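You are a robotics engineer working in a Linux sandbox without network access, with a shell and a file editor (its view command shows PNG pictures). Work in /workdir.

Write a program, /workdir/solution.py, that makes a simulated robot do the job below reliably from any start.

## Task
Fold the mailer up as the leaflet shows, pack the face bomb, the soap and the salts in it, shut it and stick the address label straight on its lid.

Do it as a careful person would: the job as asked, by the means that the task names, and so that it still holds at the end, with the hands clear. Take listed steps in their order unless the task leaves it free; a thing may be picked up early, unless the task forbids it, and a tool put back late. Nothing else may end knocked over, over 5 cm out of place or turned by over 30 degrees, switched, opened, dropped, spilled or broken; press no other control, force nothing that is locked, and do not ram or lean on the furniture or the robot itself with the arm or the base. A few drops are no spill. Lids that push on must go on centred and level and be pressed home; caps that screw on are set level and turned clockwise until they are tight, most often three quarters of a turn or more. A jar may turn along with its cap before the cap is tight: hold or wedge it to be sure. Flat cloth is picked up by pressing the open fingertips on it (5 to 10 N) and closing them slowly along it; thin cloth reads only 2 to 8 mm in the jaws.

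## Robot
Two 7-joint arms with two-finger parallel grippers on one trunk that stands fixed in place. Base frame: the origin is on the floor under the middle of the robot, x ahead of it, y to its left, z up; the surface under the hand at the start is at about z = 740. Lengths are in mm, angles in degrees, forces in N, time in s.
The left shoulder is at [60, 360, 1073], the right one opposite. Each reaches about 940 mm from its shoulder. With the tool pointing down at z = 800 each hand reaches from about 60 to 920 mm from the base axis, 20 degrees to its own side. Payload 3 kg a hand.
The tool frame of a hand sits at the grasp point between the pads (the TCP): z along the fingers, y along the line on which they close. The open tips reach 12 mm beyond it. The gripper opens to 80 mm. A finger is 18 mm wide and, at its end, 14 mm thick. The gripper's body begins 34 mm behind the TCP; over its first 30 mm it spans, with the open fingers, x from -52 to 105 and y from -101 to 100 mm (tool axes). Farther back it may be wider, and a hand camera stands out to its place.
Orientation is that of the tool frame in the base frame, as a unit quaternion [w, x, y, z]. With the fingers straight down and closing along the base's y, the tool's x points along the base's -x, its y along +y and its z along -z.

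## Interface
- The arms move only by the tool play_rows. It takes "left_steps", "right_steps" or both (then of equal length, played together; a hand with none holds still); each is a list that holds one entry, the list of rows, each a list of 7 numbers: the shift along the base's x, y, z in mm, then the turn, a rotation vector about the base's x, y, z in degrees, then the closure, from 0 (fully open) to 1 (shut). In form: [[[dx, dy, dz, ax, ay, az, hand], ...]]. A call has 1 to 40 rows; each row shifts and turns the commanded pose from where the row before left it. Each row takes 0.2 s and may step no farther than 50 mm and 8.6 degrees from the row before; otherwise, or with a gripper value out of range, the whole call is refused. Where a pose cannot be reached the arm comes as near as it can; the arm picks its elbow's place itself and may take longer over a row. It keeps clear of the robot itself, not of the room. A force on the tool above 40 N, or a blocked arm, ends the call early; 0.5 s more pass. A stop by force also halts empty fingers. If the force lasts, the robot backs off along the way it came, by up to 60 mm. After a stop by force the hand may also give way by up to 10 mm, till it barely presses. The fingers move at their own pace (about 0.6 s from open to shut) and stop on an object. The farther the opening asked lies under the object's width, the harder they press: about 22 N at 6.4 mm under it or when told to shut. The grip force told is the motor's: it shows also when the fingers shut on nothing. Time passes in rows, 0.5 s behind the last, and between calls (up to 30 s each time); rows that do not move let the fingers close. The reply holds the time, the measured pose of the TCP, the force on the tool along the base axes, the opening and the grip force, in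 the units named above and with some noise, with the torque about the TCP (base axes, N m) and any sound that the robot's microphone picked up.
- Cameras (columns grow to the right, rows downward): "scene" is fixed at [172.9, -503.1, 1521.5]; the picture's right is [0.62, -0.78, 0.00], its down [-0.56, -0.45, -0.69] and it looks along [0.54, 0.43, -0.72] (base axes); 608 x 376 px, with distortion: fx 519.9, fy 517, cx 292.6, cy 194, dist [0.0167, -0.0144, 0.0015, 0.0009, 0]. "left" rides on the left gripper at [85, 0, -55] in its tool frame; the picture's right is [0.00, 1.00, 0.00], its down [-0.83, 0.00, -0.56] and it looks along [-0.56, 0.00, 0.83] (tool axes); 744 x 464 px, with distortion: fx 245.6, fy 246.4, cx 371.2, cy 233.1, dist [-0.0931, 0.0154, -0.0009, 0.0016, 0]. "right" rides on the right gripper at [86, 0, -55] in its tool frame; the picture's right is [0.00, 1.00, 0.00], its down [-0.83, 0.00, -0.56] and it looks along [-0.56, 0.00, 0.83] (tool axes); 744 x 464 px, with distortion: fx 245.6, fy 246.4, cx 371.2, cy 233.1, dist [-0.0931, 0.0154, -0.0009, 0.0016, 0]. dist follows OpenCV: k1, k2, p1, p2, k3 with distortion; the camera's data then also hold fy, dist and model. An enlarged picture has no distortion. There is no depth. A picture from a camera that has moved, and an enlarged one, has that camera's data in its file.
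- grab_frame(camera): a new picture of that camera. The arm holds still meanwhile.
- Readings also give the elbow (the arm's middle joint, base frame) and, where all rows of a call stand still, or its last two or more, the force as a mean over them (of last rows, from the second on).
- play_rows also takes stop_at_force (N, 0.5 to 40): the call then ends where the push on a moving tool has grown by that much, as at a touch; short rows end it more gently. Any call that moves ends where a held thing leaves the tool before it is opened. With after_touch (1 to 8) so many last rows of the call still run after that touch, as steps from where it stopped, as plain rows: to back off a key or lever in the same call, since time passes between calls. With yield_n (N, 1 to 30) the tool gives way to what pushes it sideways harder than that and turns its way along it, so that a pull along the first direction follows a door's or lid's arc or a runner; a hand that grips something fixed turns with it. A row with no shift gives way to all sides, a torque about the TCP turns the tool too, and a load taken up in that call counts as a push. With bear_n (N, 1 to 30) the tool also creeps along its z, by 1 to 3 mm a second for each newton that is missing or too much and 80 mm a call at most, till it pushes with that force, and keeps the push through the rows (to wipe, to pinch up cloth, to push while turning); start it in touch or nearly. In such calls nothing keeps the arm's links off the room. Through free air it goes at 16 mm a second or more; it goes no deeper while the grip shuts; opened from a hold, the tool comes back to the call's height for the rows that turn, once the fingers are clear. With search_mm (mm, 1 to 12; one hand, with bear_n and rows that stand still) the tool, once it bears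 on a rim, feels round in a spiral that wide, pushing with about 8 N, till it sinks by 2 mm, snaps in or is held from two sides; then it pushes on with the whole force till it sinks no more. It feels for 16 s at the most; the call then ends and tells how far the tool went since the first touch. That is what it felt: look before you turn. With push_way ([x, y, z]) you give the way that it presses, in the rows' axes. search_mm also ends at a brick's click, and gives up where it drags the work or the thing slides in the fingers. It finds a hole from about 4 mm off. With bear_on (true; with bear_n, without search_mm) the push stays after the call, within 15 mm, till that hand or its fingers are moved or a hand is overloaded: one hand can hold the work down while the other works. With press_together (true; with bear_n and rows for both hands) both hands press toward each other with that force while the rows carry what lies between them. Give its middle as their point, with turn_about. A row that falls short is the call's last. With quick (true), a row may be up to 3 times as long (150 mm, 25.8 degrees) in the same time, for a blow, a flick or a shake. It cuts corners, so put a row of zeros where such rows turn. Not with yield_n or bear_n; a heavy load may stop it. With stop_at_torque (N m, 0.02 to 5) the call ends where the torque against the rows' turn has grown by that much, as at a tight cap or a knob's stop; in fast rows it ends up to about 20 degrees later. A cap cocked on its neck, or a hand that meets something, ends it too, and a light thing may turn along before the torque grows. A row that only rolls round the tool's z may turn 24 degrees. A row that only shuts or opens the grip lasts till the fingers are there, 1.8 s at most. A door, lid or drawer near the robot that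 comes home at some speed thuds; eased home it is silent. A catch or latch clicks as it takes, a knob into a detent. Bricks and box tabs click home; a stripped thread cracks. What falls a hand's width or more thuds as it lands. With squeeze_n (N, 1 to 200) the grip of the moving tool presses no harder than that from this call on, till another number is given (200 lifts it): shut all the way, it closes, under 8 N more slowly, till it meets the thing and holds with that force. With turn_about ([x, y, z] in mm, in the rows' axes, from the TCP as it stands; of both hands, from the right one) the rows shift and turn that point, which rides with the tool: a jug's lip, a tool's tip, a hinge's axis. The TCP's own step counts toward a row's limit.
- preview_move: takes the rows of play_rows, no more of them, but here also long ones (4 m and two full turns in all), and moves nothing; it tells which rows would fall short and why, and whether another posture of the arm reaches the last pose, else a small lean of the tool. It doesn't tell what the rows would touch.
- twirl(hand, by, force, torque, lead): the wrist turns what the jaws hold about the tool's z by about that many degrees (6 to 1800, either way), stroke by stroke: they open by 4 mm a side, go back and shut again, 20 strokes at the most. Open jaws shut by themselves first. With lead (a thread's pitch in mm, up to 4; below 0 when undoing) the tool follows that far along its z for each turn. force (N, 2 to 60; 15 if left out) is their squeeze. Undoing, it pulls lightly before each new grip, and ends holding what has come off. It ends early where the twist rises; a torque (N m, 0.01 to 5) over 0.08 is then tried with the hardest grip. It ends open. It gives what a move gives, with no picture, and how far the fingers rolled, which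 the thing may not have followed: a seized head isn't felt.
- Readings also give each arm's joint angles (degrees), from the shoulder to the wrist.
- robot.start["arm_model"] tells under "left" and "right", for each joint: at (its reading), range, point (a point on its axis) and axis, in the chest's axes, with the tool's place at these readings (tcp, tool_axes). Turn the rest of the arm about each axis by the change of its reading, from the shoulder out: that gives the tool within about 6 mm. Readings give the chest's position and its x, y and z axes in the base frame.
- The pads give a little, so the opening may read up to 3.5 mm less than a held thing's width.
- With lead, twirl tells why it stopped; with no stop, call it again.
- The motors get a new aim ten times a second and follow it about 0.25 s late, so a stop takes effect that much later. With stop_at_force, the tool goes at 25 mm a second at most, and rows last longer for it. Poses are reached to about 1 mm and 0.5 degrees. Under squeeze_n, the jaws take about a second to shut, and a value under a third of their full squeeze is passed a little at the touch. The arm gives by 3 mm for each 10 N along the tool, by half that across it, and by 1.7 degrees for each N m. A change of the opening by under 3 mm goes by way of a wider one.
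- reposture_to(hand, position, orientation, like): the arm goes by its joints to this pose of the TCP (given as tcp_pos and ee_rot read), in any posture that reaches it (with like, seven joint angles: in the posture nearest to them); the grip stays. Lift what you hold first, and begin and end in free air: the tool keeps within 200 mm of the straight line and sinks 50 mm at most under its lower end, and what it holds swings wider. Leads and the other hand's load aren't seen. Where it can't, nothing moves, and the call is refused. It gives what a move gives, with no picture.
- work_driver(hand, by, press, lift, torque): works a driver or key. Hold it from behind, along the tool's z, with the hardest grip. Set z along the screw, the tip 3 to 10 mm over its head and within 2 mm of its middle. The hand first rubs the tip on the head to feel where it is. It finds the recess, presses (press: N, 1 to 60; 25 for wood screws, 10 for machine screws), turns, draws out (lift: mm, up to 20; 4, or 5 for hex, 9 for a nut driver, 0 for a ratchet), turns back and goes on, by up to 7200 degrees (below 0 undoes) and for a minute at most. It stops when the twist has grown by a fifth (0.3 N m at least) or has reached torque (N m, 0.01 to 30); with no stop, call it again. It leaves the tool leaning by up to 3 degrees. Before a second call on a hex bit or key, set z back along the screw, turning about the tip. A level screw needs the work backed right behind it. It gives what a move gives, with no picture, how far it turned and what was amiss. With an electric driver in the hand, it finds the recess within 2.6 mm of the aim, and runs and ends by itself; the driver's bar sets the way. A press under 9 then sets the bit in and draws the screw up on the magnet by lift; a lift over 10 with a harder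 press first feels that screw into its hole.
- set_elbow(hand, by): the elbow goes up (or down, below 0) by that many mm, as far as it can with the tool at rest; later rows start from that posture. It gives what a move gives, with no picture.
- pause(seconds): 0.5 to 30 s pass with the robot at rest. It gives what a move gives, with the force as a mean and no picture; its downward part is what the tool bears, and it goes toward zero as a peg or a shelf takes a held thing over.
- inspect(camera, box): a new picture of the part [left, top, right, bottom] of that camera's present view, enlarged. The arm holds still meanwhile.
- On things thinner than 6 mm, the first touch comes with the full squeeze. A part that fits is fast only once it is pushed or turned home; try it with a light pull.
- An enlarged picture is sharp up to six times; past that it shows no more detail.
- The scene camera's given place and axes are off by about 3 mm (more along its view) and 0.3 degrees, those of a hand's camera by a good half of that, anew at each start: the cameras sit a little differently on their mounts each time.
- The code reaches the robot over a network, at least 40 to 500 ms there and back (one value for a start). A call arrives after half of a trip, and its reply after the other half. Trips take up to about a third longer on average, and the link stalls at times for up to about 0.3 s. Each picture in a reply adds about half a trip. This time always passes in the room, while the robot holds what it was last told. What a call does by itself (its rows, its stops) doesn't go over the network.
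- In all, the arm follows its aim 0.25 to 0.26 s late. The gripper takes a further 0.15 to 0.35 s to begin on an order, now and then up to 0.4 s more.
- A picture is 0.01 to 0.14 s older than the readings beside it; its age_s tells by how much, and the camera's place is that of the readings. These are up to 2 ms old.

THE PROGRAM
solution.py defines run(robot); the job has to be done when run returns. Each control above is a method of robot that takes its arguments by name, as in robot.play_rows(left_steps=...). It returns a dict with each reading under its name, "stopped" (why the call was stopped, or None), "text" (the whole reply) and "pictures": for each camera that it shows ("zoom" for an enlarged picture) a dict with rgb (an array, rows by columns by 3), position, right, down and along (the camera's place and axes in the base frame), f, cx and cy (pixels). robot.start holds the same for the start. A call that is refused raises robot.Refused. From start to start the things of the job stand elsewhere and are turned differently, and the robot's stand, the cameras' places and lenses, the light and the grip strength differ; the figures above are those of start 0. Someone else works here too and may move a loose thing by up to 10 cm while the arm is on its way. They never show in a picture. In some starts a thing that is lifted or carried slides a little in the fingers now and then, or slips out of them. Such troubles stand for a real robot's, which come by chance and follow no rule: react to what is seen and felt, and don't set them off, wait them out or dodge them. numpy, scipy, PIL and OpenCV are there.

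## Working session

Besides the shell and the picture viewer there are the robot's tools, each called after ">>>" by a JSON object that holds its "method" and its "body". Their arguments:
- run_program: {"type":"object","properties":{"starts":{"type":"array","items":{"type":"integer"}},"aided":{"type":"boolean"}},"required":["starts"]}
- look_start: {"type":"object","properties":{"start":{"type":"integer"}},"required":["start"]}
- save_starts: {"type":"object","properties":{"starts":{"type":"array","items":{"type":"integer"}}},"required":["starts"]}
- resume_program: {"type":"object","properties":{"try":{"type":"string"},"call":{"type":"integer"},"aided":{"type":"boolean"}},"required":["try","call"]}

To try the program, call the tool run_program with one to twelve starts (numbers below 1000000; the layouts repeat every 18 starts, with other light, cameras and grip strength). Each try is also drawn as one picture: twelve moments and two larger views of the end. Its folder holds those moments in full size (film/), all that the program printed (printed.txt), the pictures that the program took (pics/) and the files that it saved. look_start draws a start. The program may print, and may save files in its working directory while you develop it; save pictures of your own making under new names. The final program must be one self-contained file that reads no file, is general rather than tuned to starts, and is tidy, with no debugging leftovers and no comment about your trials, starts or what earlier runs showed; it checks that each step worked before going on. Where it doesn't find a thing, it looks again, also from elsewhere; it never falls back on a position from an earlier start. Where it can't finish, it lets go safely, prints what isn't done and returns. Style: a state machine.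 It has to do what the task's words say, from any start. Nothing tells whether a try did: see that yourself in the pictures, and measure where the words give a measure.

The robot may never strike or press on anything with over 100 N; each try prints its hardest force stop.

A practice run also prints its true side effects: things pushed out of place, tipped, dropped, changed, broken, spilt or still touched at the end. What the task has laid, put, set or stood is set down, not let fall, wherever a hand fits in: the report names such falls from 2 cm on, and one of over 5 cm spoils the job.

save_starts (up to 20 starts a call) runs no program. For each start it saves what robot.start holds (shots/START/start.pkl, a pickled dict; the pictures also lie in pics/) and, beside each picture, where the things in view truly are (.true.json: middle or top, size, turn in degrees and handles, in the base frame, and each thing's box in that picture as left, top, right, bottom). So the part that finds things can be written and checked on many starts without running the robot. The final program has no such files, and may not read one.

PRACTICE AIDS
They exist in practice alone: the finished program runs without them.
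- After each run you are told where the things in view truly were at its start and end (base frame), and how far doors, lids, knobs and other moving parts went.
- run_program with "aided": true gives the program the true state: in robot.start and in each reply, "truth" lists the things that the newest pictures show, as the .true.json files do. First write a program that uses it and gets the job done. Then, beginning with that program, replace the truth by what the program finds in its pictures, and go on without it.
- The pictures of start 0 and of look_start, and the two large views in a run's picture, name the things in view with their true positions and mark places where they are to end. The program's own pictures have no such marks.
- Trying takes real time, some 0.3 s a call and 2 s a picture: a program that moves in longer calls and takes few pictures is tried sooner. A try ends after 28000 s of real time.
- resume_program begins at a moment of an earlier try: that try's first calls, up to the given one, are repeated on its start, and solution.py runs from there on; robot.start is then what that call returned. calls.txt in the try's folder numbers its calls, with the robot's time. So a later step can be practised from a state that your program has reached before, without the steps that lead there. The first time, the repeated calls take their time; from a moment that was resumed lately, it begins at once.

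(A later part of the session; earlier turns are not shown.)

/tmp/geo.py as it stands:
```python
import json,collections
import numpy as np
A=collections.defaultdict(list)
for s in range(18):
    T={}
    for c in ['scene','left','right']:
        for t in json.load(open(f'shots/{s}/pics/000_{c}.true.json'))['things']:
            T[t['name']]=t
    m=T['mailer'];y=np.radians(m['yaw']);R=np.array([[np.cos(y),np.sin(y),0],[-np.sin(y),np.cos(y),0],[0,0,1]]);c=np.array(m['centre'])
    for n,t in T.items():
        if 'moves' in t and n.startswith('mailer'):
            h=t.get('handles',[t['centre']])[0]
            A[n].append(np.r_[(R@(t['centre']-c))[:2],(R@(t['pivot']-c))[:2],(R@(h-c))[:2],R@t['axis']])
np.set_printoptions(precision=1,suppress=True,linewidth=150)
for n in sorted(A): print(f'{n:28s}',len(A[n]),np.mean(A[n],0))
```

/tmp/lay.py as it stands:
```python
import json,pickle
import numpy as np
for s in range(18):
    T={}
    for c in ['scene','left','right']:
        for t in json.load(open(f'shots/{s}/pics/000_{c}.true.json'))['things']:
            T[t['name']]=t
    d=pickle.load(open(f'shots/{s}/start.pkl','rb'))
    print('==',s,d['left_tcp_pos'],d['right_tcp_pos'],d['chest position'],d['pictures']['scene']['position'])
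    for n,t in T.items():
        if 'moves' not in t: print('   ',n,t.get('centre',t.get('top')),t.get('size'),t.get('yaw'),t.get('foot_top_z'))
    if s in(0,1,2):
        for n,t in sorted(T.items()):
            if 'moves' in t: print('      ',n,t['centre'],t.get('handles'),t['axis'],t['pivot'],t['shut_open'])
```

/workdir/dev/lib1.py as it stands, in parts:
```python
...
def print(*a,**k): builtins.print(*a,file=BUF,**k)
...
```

```bash
cd /workdir; cat dev/f1.py dev/p1.py
```

```text
def lift_edge(g,h,E,radius,push,shrink,heel=True,lean=0,roll=1):
    """E: frame with the hinge along its u axis, the free edge at v=radius. roll=+1: wrist rolls to +u."""
    def at(a,inward,dz=0):
        r=radius-inward; z=1.5+(radius-inward*min(1,a/30))*sin(a)-1.5*cos(a)
        ro=min(23,np.degrees(np.arcsin(min(1,z/34)))); bias=np.interp(z,[12,26],[7,0])*roll
        u=-14*roll; v=r*cos(a)+1.5*sin(a)
        if heel: return E(u,v,z+dz+.4,90+bias,-lean,-ro*roll,at=(-8.7,-14*roll,12.2))
        return E(u,v,z+dz+.4,-90+bias,lean,ro*roll,at=(8.7,14*roll,12.2))
    g.go(h,at(0,-5,50),at(0,-5,6),20,at(0,-5,2.5),4,at(0,-5),at(0,1.5),rest=2)
    pre=1.5
    for _ in range(4):
        F=(E.R.T@g.F(h))[1]
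        if F>push-1.5: break
        pre+=(push-F)/3; g.go(h,4,at(0,pre),rest=2)
    g.show('in%.1f'%pre)
    off=E.R@V(0,F/3-pre,0)
    arc=lambda a,dz=0:at(a,np.interp(radius*sin(a),*shrink),dz).by(off)
    g.go(h,*[arc(np.degrees(np.arcsin(z/radius))) for z in(2,4,7,10,13,16,20,23,26)],v=40); g.show('z26')
    return arc
def front_wall(g):
    M=g.frame(); U=32
    hold=M(-10,22,3.3,90,25,w=70,at=TOE)
    g.both({L:[M(-100,0,200,180,w=70),hold.up(100),hold.up(10)],R:[M(80,-150,200)]})
    g.press(L,hold,24,M.R@V(0,4.5,0)); g.grab(R); g.show('hold',L)
    for k in range(2):
        M=g.frame(); E=Frame(*M.P(U,-54,0)[:2],M.yaw+180)
        arc=lift_edge(g,R,E,58,7.5,([0,20,40],[2.5,3.5,1.5]),roll=-1)
        if g.ang('front wall')>15: break
    else: raise Abort()
    def at(a,r,pitch=0,roll=0,gap=0): return M(U-14,-54-r*cos(a)-(1.5+gap)*sin(a),1.5+r*sin(a)-(1.5+gap)*cos(a),-90,pitch,roll,at=(-8.7,14,12.2))
    g.go(R,at(31,56,8,23),at(37,56,18,23),at(44,55,28,20,1),v=60); g.show('a44')
    g.go(R,at(55,50,33,10,1),at(65,49,35,0),*[at(a,49,35) for a in range(75,126,10)],v=60); g.show('a125')
    g.go(R,at(135,49,33),at(145,50,31),20,at(152,51,30),v=60,rest=2); g.show('over')
    g.pause(20); g.show('held')
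    g.go(R,*[at(a,52,35) for a in (130,110,90,70)],M(U,-110,110),v=80); g.show('free')
    g.ease(L,hold.up(80))
def side_hold(g,h,side):
    M=g.frame().mirror(side); hold=M(182,0,3.3,head=0,pitch=22,w=66,at=TOE)
    g.go(h,hold.up(100).by(M.R@V(30*side,0,0)),hold.up(10)); g.press(h,hold,27); g.show('hold',h)
def back_lift(g):
    M=g.frame()
    hold=M(0,-15,3.3,pitch=6,w=70,at=TOE)
    g.both({L:[M(-40,0,120,180,w=70),hold.up(100)],R:[M(240,-100,170),M(240,150,170),M(70,240,100,pitch=8)]})
    g.go(L,hold.up(10))
    g.press(L,hold,18,M.R@V(0,-3,0)); g.grab(L); g.show('hold',L)
    for k in range(2):
        M=g.frame(); E=Frame(*M.P(50,54,0)[:2],M.yaw)
        arc=lift_edge(g,R,E,214,4.5,([0,40,80,120,160],[1.5,2,1.5,.7,-.5]),heel=False,lean=8)
        g.go(R,*[arc(a) for a in (10,14,18,22,26,30)],v=80); g.show('a30')
        if g.ang('back wall')>15: break
    else: raise Abort()
    g.go(R,*[arc(a) for a in (38,46,54,62,70)],v=150); g.show('a70')
    g.go(R,*[arc(a) for a in (60,50,40,30)],M(70,265,125,pitch=8),M(120,240,220),v=150); g.show('free')
    g.ease(L,hold.up(90),M(-180,-20,120,-135,w=66))
def back_over(g):
    M=g.frame(); U=0
    def at(a,r,pitch=0,drop=0,u=U): return M(u,54+r*cos(a)+1.5*sin(a),1.5+r*sin(a)-1.5*cos(a)-drop,pitch=pitch,at=TOE)
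    g.grab('scene'); g.show()
    g.go(R,at(18,228,8,-70,50),at(18,228,8,14,50),60,*[at(a,213,np.interp(a,[30,50],[8,0]),14,50-(a-30)/2) for a in np.linspace(30,90,8)],v=120); g.grab(R); g.show('a90')
    g.go(R,*[at(a,198,(90-a)) for a in (100,110,122)],v=120); g.show('a120')
    g.go(R,at(120,88,-38),v=80); g.show('slid')
    g.go(R,at(130,88,-35),at(140,88,-30),20,at(146,88,-30),v=50,rest=2); g.grab(R); g.show('over')
    g.pause(20); g.show('held')
    back_leave(g)
def back_leave(g):
    M=g.M
    g.go(R,M(0,12,76,pitch=-42),M(10,56,88,pitch=-45),M(110,90,90,pitch=-45),M(200,90,100,pitch=-40),M(210,90,110,-45,20,20),v=120); g.grab('scene'); g.show('free')
def pinch_front(g,h,side):
    M=g.frame().mirror(side); hold=M(55,-56.5,36,0,26,-4,w=34)
    g.go(h,M(150,-75,100,0,26,-4,w=34),M(55,-75,96,0,26,-4,w=34),hold.up(40),100,hold); g.go(h,hold.grip(0)); g.go(h,10,hold.grip(0).up(-2),rest=2); g.show('pinch',h)
BACK_EAR=[(185,100,55,-42,34,28),(138,100,36,-42,34,28),(141,74,36,-50,35,29),(141,56,36,-62,31,31),(138,38,36,-75,25,32),(131,24,36,-85,23,31),(123,18,37,-97,28,14),(109,19,38,-97,31,8),(95,20,38,-97,31,8),(79,27,37,-98,29,9),(68,40,36,-100,26,9)]
FRONT_EAR=[(134,-85,80,-90,0,0),(134,-85,22,-90,0,0),(137,-56,22,-80,0,4),(135,-44,22,-75,0,8),(128,-30,22,-70,0,12),(117,-20,22,-70,0,14),(103,-16,22,-75,0,14),(88,-18,23,-82,0,14),(74,-29,24,-90,0,14)]
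def ears(g,h,side,first=False):
    M=g.frame().mirror(side); P=[M(*p) for p in BACK_EAR]
    g.go(h,M(230,0,140,-80,25))
    if first: g.go(h,M(70,5,140,-90,30,10),80,M(70,97,140,-90,30,10),240,M(70,10,130,-90,30,10))
    g.go(h,M(200,20,100,-60,30,20),P[0],80,P[1])
    g.go(h,*P[2:],v=60)
    g.pause(8); g.show('held',h)
    g.go(h,*P[9:6:-1],M(135,15,72,-90,30,10),M(134,-30,80,-90,10,5),v=80); g.show('free',h)
    P=[M(*p) for p in FRONT_EAR]
    g.go(h,P[0],100,P[1],60,*P[2:])
    g.pause(8); g.show('held',h)
    g.go(h,*P[7:3:-1],M(135,-25,85),v=80); g.grab(h); g.show('free',h)
    g.go(h,M(97,30,80,-95,30),40,M(97,32,62,-95,30),15,M(97,26,55,-95,31),M(96,18,49,-95,33),M(96,14,45,-95,33),rest=2); g.show('stood',h); g.pause(10)
    g.go(h,30,M(96,14,62,-95,33),240,M(95,0,80,-95,33),M(150,-25,100)); g.grab(h,'e'); g.show()
def side_wall(g,h,side):
    M=g.frame().mirror(side); o=OTHER[h]; hold=g.aim[o]
    def on(a,r,head,pitch,roll,at,w=0): return M(98.2+r*cos(a)+1.5*sin(a),-4,1.5+r*sin(a)-1.5*cos(a),head,pitch,roll,w,at)
    g.both({h:[M(245,-10,90,-20),M(240,-4,15,0,26,at=HEEL)],o:[15,hold.turned(M.P(-110,0,0),M.R[:,1],-5*side).turned(M.P(0,-54,0),M.R[:,0],2).up(10)]}); g.grab(h,'s'+h); g.show('tilt')
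    print('    inner z',g.T()['mailer %s inner wall'%h]['centre'][2]-740)
    g.go(h,60,M(212,-4,15,0,26,at=HEEL),rest=2); g.show('under')
    g.both({o:[20,hold],h:[10,M(210,-4,25,0,30,at=HEEL)]},rest=2); g.show('down')
    g.go(h,on(22,110,0,32,0,HEEL),on(30,108,0,32,0,HEEL),on(38,106,0,30,0,HEEL),on(46,106,-30,26,15,(-8.7,7,12.2)),on(54,105,-60,15,24,(-8.7,14,12.2)),on(60,105,-90,0,26,(0,14,12.2)),v=60); g.show('a60')
    W=60; BACK=(0,W/2+14,12.2)
    g.go(h,g.aim[h].grip(W),on(82,105,-90,0,20,BACK,W),on(92,105,-90,0,16,BACK,W),*[M(u,-4,z,-90,0,ro,W,BACK) for u,z,ro in((78,102,12),(60,91,6),(50,77,0))],
         40,M(93,0,60,w=W),M(93,2,45,w=W),M(94,4,24,-90,6,w=W),v=60); g.grab(h); g.show('p140')
    g.clicks=0
    for w in(36,18,9.5): g.go(h,M(94.5,4,24,-90,6,w=w))
    g.show('shut',h)
    g.go(h,8,M(94.5,2,10,-90,6,w=9.5),rest=3); g.show('press',h)
    for _ in range(10):
        home=g.clicks
        g.go(h,g.aim[h].by((g.F(h)-V(0,0,26))/V(4,4,2.5)),v=8,rest=20); g.show('press',h)
        if home: break
    else: raise Abort()
    g.go(h,g.aim[h].grip(30),12,g.aim[h].up(12).grip(30),80,M(94.8,-15,100,-90,10,w=30)); g.grab(h,'w'+h); g.show('free',h)
def unpinch(g,h,side):
    M=g.M.mirror(side); a=g.aim[h].grip(34)
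    g.go(h,10,g.aim[h].up(2),a.up(2),100,a.up(40),240,M(100,-80,110,0,26,w=34),M(200,-70,130,-30,26))
def lid_back(g,h,side):
    M=g.frame().mirror(side)
    g.go(h,M(70,5,140,-90,30),80,M(70,125,140,-90,30),rest=10); g.show('back'); g.go(h,M(70,10,130,-90,30),M(200,-20,160)); g.grab(h); g.show()
BASE=Frame(0,0,0)
def wrap(a,m=360): return (a+m/2)%m-m/2
# name: width, height, tip height over the foot, offset, place (u,v,pitch,roll)
GOODS={'face bomb':(46,4,0,(-44,12,8,12)),'soap':(44,6,0,(44,18,12,-12)),'salts':(40,12,-10,(-2,-14,0,0))}
def pack(g,name):
    width,tip,off,(u,v,pitch,roll)=GOODS[name]; M=g.frame()
    g.go(L,BASE(540,240,200,180,w=80)); g.grab(L,'tray '+name); t=g.T()[name]; yaw=g.T()['order pan']['yaw']
    head=180+wrap(yaw+90-180,180); x,y,_=t['centre']; x-=off*cos(head); y-=off*sin(head)
    at=BASE(x,y,4+tip,head,pitch,w=width+18)
    g.go(L,at.up(80),100,at.up(20),40,at,at.grip(0),rest=1); g.show('grip',L)
    at=at.grip(0); g.go(L,60,at.up(20),200,at.up(90)); g.show('up',L)
    put=M(u,v,3+tip*cos(roll)+width/2*sin(abs(roll)),-90,pitch,roll)
    g.go(L,M(-160,-20,95,-90,pitch),M(u*.5,-10,95,-90,pitch),100,M(u*.8,v,60,-90,pitch,roll),60,put.up(14),v=200); g.show('above',L)
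    g.go(L,put.up(-2),v=15,stop_at_force=3); g.show('down',L)
    a=g.aim[L].grip(g.r['left_width']+8); g.go(L,a,rest=1); g.show('open',L)
    g.go(L,40,a.by(M.R@V(-u*.1,-2,22)),100,M(u*.6,-10,80,-90,pitch,w=a.w),240,M(-20,-50,170,-90,10,w=80)); g.grab(L,'box '+name); g.show()
    for n in GOODS:
        if n in g.T(): print('    ',n,f(g.frame().loc(g.T()[n]['centre']),0),g.T()[n]['tilt'])
```

```bash
cd /workdir; cat dev/l1.py dev/a1.py dev/m.py dev/lay.py
```

```text
def pinch_side(g,h,side):
    M=g.frame().mirror(side); hold=M(95,-30,38,-90,25,w=44)
    g.go(h,M(190,-25,120,-70,20,w=44),hold.up(50),100,hold,hold.grip(0),10,hold.grip(0).up(-2),rest=2); g.show('pinch',h)
def leave_side(g,h,side):
    a=g.aim[h].grip(44); M=g.M.mirror(side); g.go(h,a,100,a.up(40),240,M(190,-25,120,-70,20,w=44)); g.park(h,M(260,20,180,-45,5,w=44))
WING=[(185,108,120,0,28),(117,108,120,0,28),(119,80,120,0,28),(126,55,120,-15,28),(125,34,120,-35,28),(116,22,120,-50,28),(105,18,120,-62,28),(92,20,120,-72,28),(82,24,120,-80,28),(72,33,120,-86,30),(68,44,120,-90,31)]
def wing(g,h,side):
    M=g.frame().mirror(side); P=[M(*p) for p in WING]
    g.go(h,M(200,0,150,-20,28),P[0],100,P[1]); g.go(h,*P[2:5],v=60); g.grab(h,'g0'+h); g.show('',h)
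    g.go(h,*P[5:],v=60,rest=25); g.show('',h)
    g.go(h,*P[9:4:-1],M(150,10,120,-40,28),M(200,0,150,-20,28),v=100); g.grab(h,'g1'+h); g.show('free',h)
def flap(g,h,side):
    M=g.frame().mirror(side)
    def palm(v,z,w=80): return M(20,v,z-35,0,20,w=w)
    def held(lid,flap,w=0): return palm(55-104.5*sin(lid),113+104.5*cos(lid),w).turned(M.P(0,55-104.5*sin(lid),59.5+104.5*cos(lid)),M.R[:,0],lid+flap)
    g.go(h,M(150,30,260,0,20,w=80),held(-5,5,80).up(60),100,held(-5,5,80)); g.go(h,held(-5,5))
    g.go(h,held(-20,32),held(-30,55),v=50,rest=10); g.grab(h); g.show('bent',h)
    g.go(h,held(-15,26),v=50); g.go(h,held(-15,26,80)); g.go(h,palm(84,216),v=60); g.show('above',h)
    g.go(h,palm(84,208),palm(70,198),v=20); g.show('',h)
    g.go(h,palm(58,180),palm(48,164),v=40,rest=2); g.grab(h,'f1'); g.show('',h)
    g.go(h,palm(58,190),palm(50,260),M(150,60,260,0,20),v=100); g.grab(h,'f2'); g.show('free',h)
def shut(g):
    M=g.frame(); W=60
    def heel(v,z,pitch=15): return M(-15,v,z,-90,pitch,w=76,at=HEEL)
    def arc(b,r=98,pitch=15): return heel(54-r*cos(b),59.5+r*sin(b),pitch)
    def palm(a):
        roll=np.interp(a,[0,20,48,68],[0,2,18,33]); D=101-W/2-14; v=56.5
        for _ in range(5):
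            z=59.5+(55.5-v+D*cos(roll)-46*sin(roll))*sin(a)/cos(a)+1.5/cos(a)-46*cos(roll)-D*sin(roll)
            v=56.5+np.clip(60-z,0,35)*max(0,sin(19-roll))
        return M(35,v,z,0,0,roll,W,(0,W/2+14,12.2))
    g.both({L:[M(-120,0,260,-110,10,w=W),heel(50,250,5)],R:[M(220,100,150,0,10,w=W),palm(68).by(M.R@V(130,15,20))]}); g.grab(L,'c0'); g.show('look')
    t=g.T()['mailer tuck flap']; r=M.loc(t['pivot']); d=M.loc(t['centre'])-r; d/=np.linalg.norm(d); q=r+47*d
    g.go(L,60,heel(q[1]+19,q[2]+3,5),heel(q[1]+5,q[2]-8,5),arc(68,116,12),arc(56,109,15)); g.show('touch',L)
    g.go(R,palm(68).by(M.R@V(0,15,0)),30,palm(68)); g.show('stop')
    for a,b,r,p in((58,46,103,18),(50,36,99,20),(42,27,97,22),(33,18,97,24),(25,10,98,26),(18,5,101,28)):
        g.both({L:[arc(b,r,p)],R:[palm(a)]},v=40,w=15); g.show('a%d'%a)
        if g.F(R)[2]>20: raise Abort()
    g.grab(L,'c1')
    g.go(L,30,heel(-70,80,28),100,heel(-110,90,20)); g.show('off')
    for a in(12,6,0):
        if g.F(R)[2]>15: raise Abort()
        g.go(R,palm(a),v=20,rest=3); g.show('a%d'%a,R)
    for k in range(2): g.go(R,10,g.aim[R].up(-3),rest=10); g.show('',R)
    g.go(R,20,palm(3),rest=5); g.show('',R)
    g.go(R,20,palm(3).by(M.R@V(0,5,30)),100,M(60,80,160,0,w=W)); g.grab(L,'c2'); g.show('free',R); g.pause(20); g.show()
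def box_of(p,P,half):
    q=(np.array(P)-p['position']); d=q@p['along']; c=V(p['cx']+p['f']*(q@p['right'])/d,p['cy']+p['f']*(q@p['down'])/d); r=half*p['f']/d
    H,W=p['rgb'].shape[:2]; return [max(0,c[0]-r*1.6),max(0,c[1]-r),min(W,c[0]+r*1.6),min(H,c[1]+r)]
def peek(g,name,P,cams=('scene',R)):
    for c in cams: g.zoom(c,box_of(g.grab(c),P,60),name+c[0])
    t=g.T().get('address label'); print('   label',t and (t['centre'],t['yaw'],t['tilt'],t['foot_top_z']))
def take_label(g):
    g.go(L,g.M(-200,-60,160,-135,10,w=76)); g.park(L,g.M(-230,20,180,-160,5,w=76))
    g.go(R,BASE(560,-400,260,-90,w=36)); g.grab(R); t=g.T()['address label']; E=Frame(*t['centre'][:2],t['yaw'])
    def at(v,z,w=0,roll=-42): return E(0,v,z,0,0,roll,w)
    g.go(R,at(-60,150,36,-20),at(-60,85,36),40,at(-30,76,36)); g.show('at',R); print(g.r['right_joint angles']); peek(g,'a',E.P(0,-20,75))
    g.go(R,at(-30,76),squeeze_n=10); g.show('shut',R); peek(g,'b',E.P(0,-20,75))
    for v,z in((-29,82),(-26,90),(-22,98),(-18,108)): g.go(R,at(v,z),v=15,rest=2); g.show('up',R)
    peek(g,'c',E.P(0,0,90))
    for v,z in((-14,118),(-5,135),(0,170)): g.go(R,at(v,z),v=15,rest=2); g.show('up',R)
    peek(g,'d',E.P(0,25,145))
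def lay_label(g):
    M=g.M; g.go(R,M(60,-20,170,0,0,-42)); g.grab(R); M=g.frame(); print(g.r['right_joint angles'])
    def at(v,z,w=0,roll=-42): return M(0,2+v,62+z,0,0,roll,w)
    def where():
        t=g.T().get('address label'); print('      ',t and f(g.frame().loc(t['centre'])))
    g.go(R,at(-3,70),20,at(-3,54),rest=2); g.show('touch',R); peek(g,'a',M.P(0,10,70),[R]); where()
    g.go(R,20,at(-12,44),at(-19,33),at(-24,22),at(-27.5,13),rest=2); g.show('down',R); peek(g,'b',M.P(0,0,62),[R]); where()
    g.go(R,at(-27.5,13).by(at(0,0).R@V(0,-6,0)).grip(12),v=30,rest=4); g.show('open',R); peek(g,'c',M.P(0,0,62),[R]); where()
    for k in range(3): g.go(R,10,g.aim[R].by(M.R@V(0,-7,0)),rest=2); g.show('away',R)
    peek(g,'d',M.P(0,0,62),[R]); where()
    g.go(R,40,g.aim[R].by(M.R@V(0,-10,40))); peek(g,'e',M.P(0,0,62),[R]); where()
def main(g):
    M=g.frame(); g.go(R,M(130,173,80,13,w=80)); g.grab(R); 
    for sq,inn in((6,0),(15,0),(6,-8)):
        M=g.frame()
        def at(o,z,w=80): return M(118+o*cos(13),170.5+o*sin(13),z,13,w=w)
        g.go(R,at(14,30),30,at(14,5),5,at(14,1.3),20,at(inn*-1,1.3),rest=2); g.show('at',R); print(g.at(R).p[2]-752.2)
        g.go(R,at(-inn,1.3,0),squeeze_n=sq,rest=3); g.show('shut',R); g.pause(3); g.show('',R); g.grab(R,'g%d%d'%(sq,-inn))
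        if g.r['right_width']>40:
            a=at(-inn,5,0); g.go(R,20,a); g.show('up',R)
            g.go(R,*[a.turned(M.P(0,35,0),'z',-d) for d in(10,20,30)],v=60,w=20); g.show('turn',R)
            g.go(R,g.aim[R].by(0,-30,0),v=60); g.show('pull',R)
            g.go(R,a,v=60,w=20); g.show('back',R)
        g.go(R,g.aim[R].grip(80)); g.go(R,g.aim[R].up(60)); g.grab(R)
LAY=[[tuple(map(float,p.split(','))) for p in l.split('|')] for l in """547,-43,-97|755,209,94|653,-374,-83; 658,89,139|617,403,-96|618,-216,-73; 587,-70,-89|749,213,179|622,-423,-57; 588,-59,-57|586,345,157|654,-380,-117; 578,-73,-105|781,278,92|679,-375,-57; 599,-133,-102|667,227,101|693,-411,-75; 495,-125,-81|516,202,-89|633,-490,-119; 611,-170,-7|564,238,79|517,-415,-63; 567,38,-93|490,389,-147|574,-268,-117; 499,41,-56|496,374,18|594,-341,-125; 537,-73,-106|631,293,98|576,-341,-57; 700,146,109|498,439,-168|626,-299,-86; 636,-55,-176|547,247,-172|655,-390,-110; 521,-144,-61|503,248,-17|539,-499,-55; 690,-65,91|594,296,29|636,-426,-115; 611,29,151|507,329,-105|565,-329,-121; 684,9,92|725,290,81|626,-350,-111; 548,-18,-97|556,278,-81|600,-459,-70""".split(';')]
```

```bash
cd /workdir; cat dev/geo.py dev/arm.py dev/ortho.py; ls shots shots/17 shots/17/pics; cat shots/17/pics/*scene*.true.json | head -c 3500
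```

```text
"""local geometry: blank panels, hand SDF, clearance, drawing"""
import numpy as np, cv2
from scipy.spatial.transform import Rotation as Rot
def V(*a): return np.array(a,float)
def rot(ax,deg):
    a={'x':(1,0,0),'y':(0,1,0),'z':(0,0,1)}[ax] if isinstance(ax,str) else ax
    a=np.array(a,float); return Rot.from_rotvec(a/np.linalg.norm(a)*np.radians(deg)).as_matrix()
def rect(u0,u1,v0,v1): return [(u0,v0),(u1,v0),(u1,v1),(u0,v1)]
PAN={'base':(None,None,0,rect(-98.2,98.2,-54,54)),
 'front':('base',(0,-1),54,rect(-95,95,-112,-54)),'back':('base',(0,1),54,rect(-95,95,54,112)),
 'lid':('back',(0,1),112,rect(-87,87,112,216.5)),
 'flap':('lid',(0,1),216.5,[(-82.5,216.5),(82.5,216.5),(82.5,248),(77,262),(62.5,268),(-62.5,268),(-77,262),(-82.5,248)])}
for s,n in((1,'R'),(-1,'L')):
    m=lambda P,t=1:[(s*u,t*v) for u,v in P]
    ear=[(95,57),(141,57),(145,61),(144.5,94),(119,108),(95,110)]
    PAN['fe'+n]=('front',(s,0),95,m(ear,-1)); PAN['be'+n]=('back',(s,0),95,m(ear))
    PAN['wing'+n]=('lid',(s,0),87,m([(87,115),(95,116),(103,119),(111,125),(120,134),(129,147),(136,159),(136,193),(87,210)]))
    PAN['out'+n]=('base',(s,0),98.2,m(rect(98.2,156.2,-55.5,55.5)))
    PAN['top'+n]=('out'+n,(s,0),156.2,m(rect(156.2,163,-51.5,51.5)))
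    PAN['in'+n]=('top'+n,(s,0),163,m(rect(163,219,-48.3,48.3)))
def places(A):
    T={}
    for n,(p,d,h,_) in PAN.items():
        if p is None: T[n]=(np.eye(3),V(0,0,1.5)); continue
        R=rot((d[1],-d[0],0),A.get(n,0)); c=V(d[0]*h,d[1]*h,0); Rp,tp=T[p]
        T[n]=(Rp@R,tp+Rp@(c-R@c))
    return T
def _samp(P,st=3):
    P=np.array(P,'f'); g=[(u,v) for u in np.arange(P[:,0].min(),P[:,0].max(),st) for v in np.arange(P[:,1].min(),P[:,1].max(),st) if cv2.pointPolygonTest(P,(float(u),float(v)),False)>0]
    for a,b in zip(P,np.roll(P,-1,0)): g+=list(np.linspace(a,b,int(np.linalg.norm(a-b)/1.5)+2))
    return np.c_[np.array(g),np.zeros(len(g))]
SAMP={n:_samp(p[3]) for n,p in PAN.items()}
def cloud(A): return {n:SAMP[n]@R.T+t for n,(R,t) in places(A).items()}
from scipy.spatial import ConvexHull
import itertools,functools
def box(x,y,z): return list(itertools.product(x,y,z))
def cyl(r,z): return [(r*np.cos(t),r*np.sin(t),k) for t in np.arange(12)*np.pi/6 for k in z]
@functools.lru_cache(None)
def parts(w):
    P={'body':box((-20,20),(-101,101),(-34,))+box((-24,24),(-101,101),(-45,-90))+box((-31,31),(-40,40),(-64,-105)),
       'bbox':box((-52,-30),(-17,17),(-45,-80)),
       'cam':[(x,y,z) for y in(-13,13) for x,z in((99,-49),(113,-69),(92,-83),(78,-63))],
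       'stub':box((-60,-15),(15,75),(-112,-145)),'brk':box((30,92),(-12,12),(-66,-84)),'l7':cyl(45,(-105,-160)),'l6':cyl(55,(-160,-270))}
    for s in(1,-1): P['f%+d'%s]=[(x,s*(w/2+y),z) for x in(-8.7,8.7) for y,z in((0,12.2),(14,12.2),(26,-23),(26,-34),(0,-34))]
    return {k:(np.array(p,float),np.unique(ConvexHull(p).equations.round(5),axis=0)) for k,p in P.items()}
def orient(head,pitch=0,roll=0): return rot('z',head)@rot('y',pitch)@rot('x',-roll)@np.diag([1.,-1,-1])
def pose(u,v,z,head,pitch=0,roll=0,w=0,at=(0,0,12.2)):
    R=orient(head,pitch,roll); return V(u,v,z)-R@V(*at),R,w
def sd(H,pts):
    q=(pts-H[0])@H[1]; return {k:(q@E[:,:3].T+E[:,3]).max(1).min() for k,(_,E) in parts(round(H[2])).items()}
def hpts(H):
    out=[]
    for P,_ in parts(round(H[2])).values():
        i,j=np.triu_indices(len(P),1); out+=[P[i]*t+P[j]*(1-t) for t in np.linspace(0,1,9)]
    return np.vstack(out)@H[1].T+H[0]
def near(H,A,lim=8,other=None):
    out=[]
    for n,c in cloud(A).items(): out+=[(d-1.5,k,n) for k,d in sd(H,c).items() if d-1.5<lim]
    for k,(P,_) in parts(round(H[2])).items():
        z=(P@H[1].T+H[0])[:,2].min()
        if z<lim: out.append((z,k,'table'))
    if other is not None: out+=[(d,k,'OTHER') for k,d in sd(H,hpts(other)).items() if d<lim+10]
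    return ' '.join('%s/%s=%.0f'%(k,n,d) for d,k,n in sorted(out))
def draw(A,Hs,views=((0,0),(90,0),(0,90)),sc=.9,size=400):
    ims=[]
    for az,el in views:
        R=rot('x',el-90)@rot('z',-az); im=np.full((size,size,3),255,np.uint8)
        px=lambda P:(((P-V(0,0,80))@R.T)[:,:2]*V(sc,-sc)+size/2).astype(np.int32)
        for n,(Rn,t) in places(A).items(): cv2.polylines(im,[px(np.c_[PAN[n][3],np.zeros(len(PAN[n][3]))]@Rn.T+t)],True,(120,60,230))
        for H,c in zip(Hs,itertools.cycle([(200,0,0),(0,140,0),(0,0,0)])):
            for P,_ in parts(round(H[2])).values(): cv2.polylines(im,[cv2.convexHull(px(P@H[1].T+H[0]))],True,c)
        ims.append(im)
    return np.hstack(ims)
def j6(H,M=(548,-18,-97),sh=-360):
    Rm=rot('z',M[2]); z=Rm@H[1][:,2]; P=V(M[0],M[1],740)+Rm@H[0]-207*z; S=V(60,sh,1073)
    n=S-P; n-=z*(n@z); W=P+88*n/np.linalg.norm(n)-S; d=np.linalg.norm(W)
    return np.degrees(np.arccos(W@z/d)-np.arccos(min(1,(392.8**2+d*d-326.6**2)/(2*392.8*d))))-12.1,d
def softclr(H,C,skip):
    m=[]
    for n,c in C:
        s=sd(H,c); m+=[d-1.5 for k,d in s.items() if not(k[0]=='f' and n==skip)]
    m+=[(P@H[1].T+H[0])[:,2].min()-3 for k,(P,_) in parts(0).items() if k[0]!='f']
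    return -3*np.log(np.exp(-np.array(m)/3).sum())
import pickle,numpy as np,glob
from scipy.spatial.transform import Rotation as Rot
S=pickle.load(open('/workdir/shots/17/start.pkl','rb')); AM=S['arm_model']
def fk(h,q):
    m=AM[h]; P=np.array(m['point']+[m['tcp']],float); A=np.array(m['axis'],float); T=np.array(m['tool_axes'],float)
    for i in range(7):
        R=Rot.from_rotvec(A[i]/np.linalg.norm(A[i])*np.radians(q[i]-m['at'][i])).as_matrix()
        P[i+1:]=(P[i+1:]-P[i])@R.T+P[i]; A[i+1:]=A[i+1:]@R.T; T=T@R.T
    return P+[0,0,1073],A,T
def segs(P):
    z=(P[7]-P[6])/100
    return {'upper':(P[1],P[3]),'fore':(P[3],P[4]),'l6':(P[4],P[6]-107*z),'l7':(P[6]-107*z,P[6]),'hand':(P[6],P[6]+50*z)}
def dist(a,b):
    t=np.linspace(0,1,40)[:,None]; A=a[0]+t*(a[1]-a[0]); B=b[0]+t*(b[1]-b[0]); D=np.linalg.norm(A[:,None]-B[None],axis=2); i,j=np.unravel_index(D.argmin(),D.shape); return D.min(),i/39,j/39
if __name__=='__main__':
  for d in sorted(glob.glob('/workdir/runs/*')):
    try: log=pickle.load(open(d+'/S.pkl','rb'))['log']
    except Exception as e: continue
    best=None
    for e in log:
        if not isinstance(e,dict) or 'left_joint angles' not in e: continue
        a=segs(fk('left',e['left_joint angles'])[0]); b=segs(fk('right',e['right_joint angles'])[0])
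        D=sorted((dist(a[i],b[j]),i,j) for i in a for j in b if 'hand' not in (i,j))
        s=' '.join('%s/%s=%.0f(%.1f,%.1f)'%(i,j,*x) for x,i,j in D[:4])
        if 'meet' in e['text']: print(d[-12:],'MEET',s)
        elif best is None or D[0][0][0]<best[0]: best=(D[0][0][0],s)
    if best and best[0]<220: print(d[-12:],'ok',best[1])
from scipy.optimize import least_squares
def ik0(h,p,R,fix=(4,0.)):
    q0=np.array(AM[h]['at'],float); free=[i for i in range(7) if i!=fix[0]]
    def res(x):
        q=q0.copy(); q[free]=x; q[fix[0]]=fix[1]; P,A,T=fk(h,q)
        return np.r_[P[7]-p,200*(T[2]-R[:,2]),.001*(x-q0[free])]
    s=least_squares(res,q0[free]+[0,30,0,0,-20,0]); q=q0.copy(); q[free]=s.x; q[fix[0]]=fix[1]
    return q,np.linalg.norm(s.fun[:6])
import pickle,numpy as np,cv2,json,sys
def proj(p,P):
    d=P-np.array(p['position']); x=d@np.array(p['right']);y=d@np.array(p['down']);z=d@np.array(p['along'])
    ok=z>1; z=np.where(ok,z,1); x=x/z;y=y/z; r=x*x+y*y
    if p.get('dist') is not None:
        k1,k2,p1,p2,k3=p['dist']; s=1+k1*r+k2*r*r
        x,y=x*s+2*p1*x*y+p2*(r+2*x*x),y*s+p1*(r+2*y*y)+2*p2*x*y
    ok&=r<5
    return np.where(ok,p['f']*x+p['cx'],-1),np.where(ok,p.get('fy',p['f'])*y+p['cy'],-1)
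def truth(i):
    T={}
    for c in('scene','left','right'):
        for t in json.load(open(f'/workdir/shots/{i}/pics/000_{c}.true.json'))['things']: T[t['name']]=t
    return T
if __name__=='__main__':
    tiles=[]
    for i in range(18):
        S=pickle.load(open(f'shots/{i}/start.pkl','rb'))
        X,Y=np.meshgrid(np.arange(1150,150,-4.),np.arange(720,-720,-4.),indexing='ij')
        P=np.stack([X,Y,X*0+740],-1); out=np.zeros(X.shape+(3,),np.uint8)
        for c in('scene','right','left'):
            p=S['pictures'][c]; u,v=proj(p,P); im=cv2.remap(p['rgb'],u.astype('f'),v.astype('f'),1)
            h,w=p['rgb'].shape[:2]
            m=(u>0)&(u<w-1)&(v>0)&(v<(h-1 if c=='scene' else 250))
            out[m]=im[m]
        for x in(300,400,500): cv2.line(out,(0,(1150-x)//4),(20,(1150-x)//4),(255,255,0))
        cv2.putText(out,str(i),(5,20),0,.7,(255,255,0),2); tiles.append(out)
    tiles+=[tiles[0]*0]*2
    cv2.imwrite('pics/m.png',np.vstack([np.hstack(tiles[i:i+4]) for i in range(0,20,4)])[...,::-1])
shots:
0
1
10
11
12
13
14
15
16
17
2
3
4
5
6
7
8
9

shots/17:
pics
start.pkl

shots/17/pics:
000_left.json
000_left.png
000_left.true.json
000_right.json
000_right.png
000_right.true.json
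000_scene.json
000_scene.png
000_scene.true.json
{"time_s": 0.0, "things": [{"name": "mailer", "centre": [548.0, -18.0, 741.0], "size": [196.0, 108.0, 3.0], "yaw": -97.0, "tilt": 0, "foot_top_z": [740.0, 743.0], "box": [228, 203, 293, 255]}, {"name": "face bomb", "centre": [472.0, 265.0, 756.0], "size": [46.0, 46.0, 23.0], "yaw": -139.0, "tilt": 0, "foot_top_z": [744.0, 767.0], "box": [181, 179, 197, 192]}, {"name": "mailer inside", "top": [552.0, -18.0, 743.0], "size": [152.0, 81.0], "yaw": -97.0}, {"name": "soap", "centre": [556.0, 278.0, 754.0], "size": [44.0, 44.0, 20.0], "yaw": -81.0, "tilt": 0, "foot_top_z": [744.0, 764.0], "box": [203, 167, 218, 180]}, {"name": "salts", "centre": [640.0, 292.0, 755.0], "size": [40.0, 60.0, 22.0], "yaw": -81.0, "tilt": 0, "foot_top_z": [744.0, 766.0], "box": [221, 154, 243, 172]}, {"name": "address label", "centre": [600.0, -459.0, 815.0], "size": [60.0, 80.0, 0.0], "yaw": -70.0, "tilt": 0, "foot_top_z": [814.0, 816.0], "box": [366, 285, 407, 320]}, {"name": "mailer right wall top", "centre": [530.0, -177.0, 741.0], "moves": "turns", "axis": [-0.99, 0.12, 0.0], "pivot": [530.0, -173.0, 741.0], "now": 0.0, "shut_open": [90.0, 0.0], "box": [268, 256, 305, 271]}, {"name": "mailer right inner wall", "centre": [526.0, -208.0, 741.0], "handles": [[524.0, -229.0, 741.0]], "moves": "turns", "axis": [-0.99, 0.12, 0.0], "pivot": [529.0, -180.0, 741.0], "now": 0.0, "shut_open": [90.0, 0.0], "box": [269, 258, 315, 286]}, {"name": "mailer right outer wall", "centre": [533.0, -144.0, 741.0], "moves": "turns", "axis": [-0.99, 0.12, 0.0], "pivot": [537.0, -115.0, 741.0], "now": -0.0, "shut_open": [90.0, 0.0], "box": [257, 242, 305, 270]}, {"name": "mailer right front ear", "centre": [453.0, -126.0, 741.0], "handles": [[455.0, -145.0, 741.0]], "moves":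 "turns", "axis": [-0.99, 0.12, 0.0], "pivot": [454.0, -102.0, 741.0], "now": -0.0, "shut_open": [90.0, 0.0], "box": [237, 255, 263, 273]}, {"name": "mailer right back ear", "centre": [616.0, -145.0, 741.0], "handles": [[610.0, -163.0, 741.0]], "moves": "turns", "axis": [-0.99, 0.12, 0.0], "pivot": [620.0, -122.0, 741.0], "now": 0.0, "shut_open": [90.0, 0.0], "box": [294, 235, 315, 253]}, {"name": "mailer right lid wing", "centre": [700.0, -144.0, 741.0], "handles": [[708.0, -165.0, 741.0]], "moves": "turns", "axis": [-0.99, 0.12, 0.0], "pivot": [700.0, -123.0, 741.0], "now": 0.0, "shut_open": [90.0, 0.0], "box": [312, 222, 345, 239]}, {"name": "mailer front wall", "centre": [466.0, -8.0, 741.0], "moves": "turns", "axis": [0.12, 0.99, 0.0], "pivot": [495.0, -12.0, 741.0], "now": 0.0, "shut_open": [90.0, 0.0], "box": [208, 215, 257, 263]}, {"name": "mailer back wall", "centre": [631.0, -27.0, 741.0], "moves": "turns", "axis": [-0.12, -0.99, 0.0], "pivot": [602.0, -24.0, 741.0], "now": -0.0, "shut_open": [90.0, 0.0], "box": [263, 197, 312, 242]}, {"name": "order pan", "centre": [556.0, 278.0, 745.0], "size": [115.0, 260.0, 11.0], "yaw": -81.0, "tilt": 0, "foot_top_z": [740.0, 751.0], "box": [167, 153, 253, 202]}, {"name": "mailer lid", "centre": [712.0, -37.0, 741.0], "moves": "turns", "axis": [-0.12, -0.99, 0.0], "pivot": [659.0, -31.0, 741.0], "now": -0.0, "shut_open": [90.0, 0.0], "box": [281, 194, 343, 233]}]}
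```

```bash
cd /workdir; python3 dev/ortho.py; python3 -c "
from PIL import Image
print(Image.open('pics/m.png').size)"
```

```text
(1440, 1250)
```

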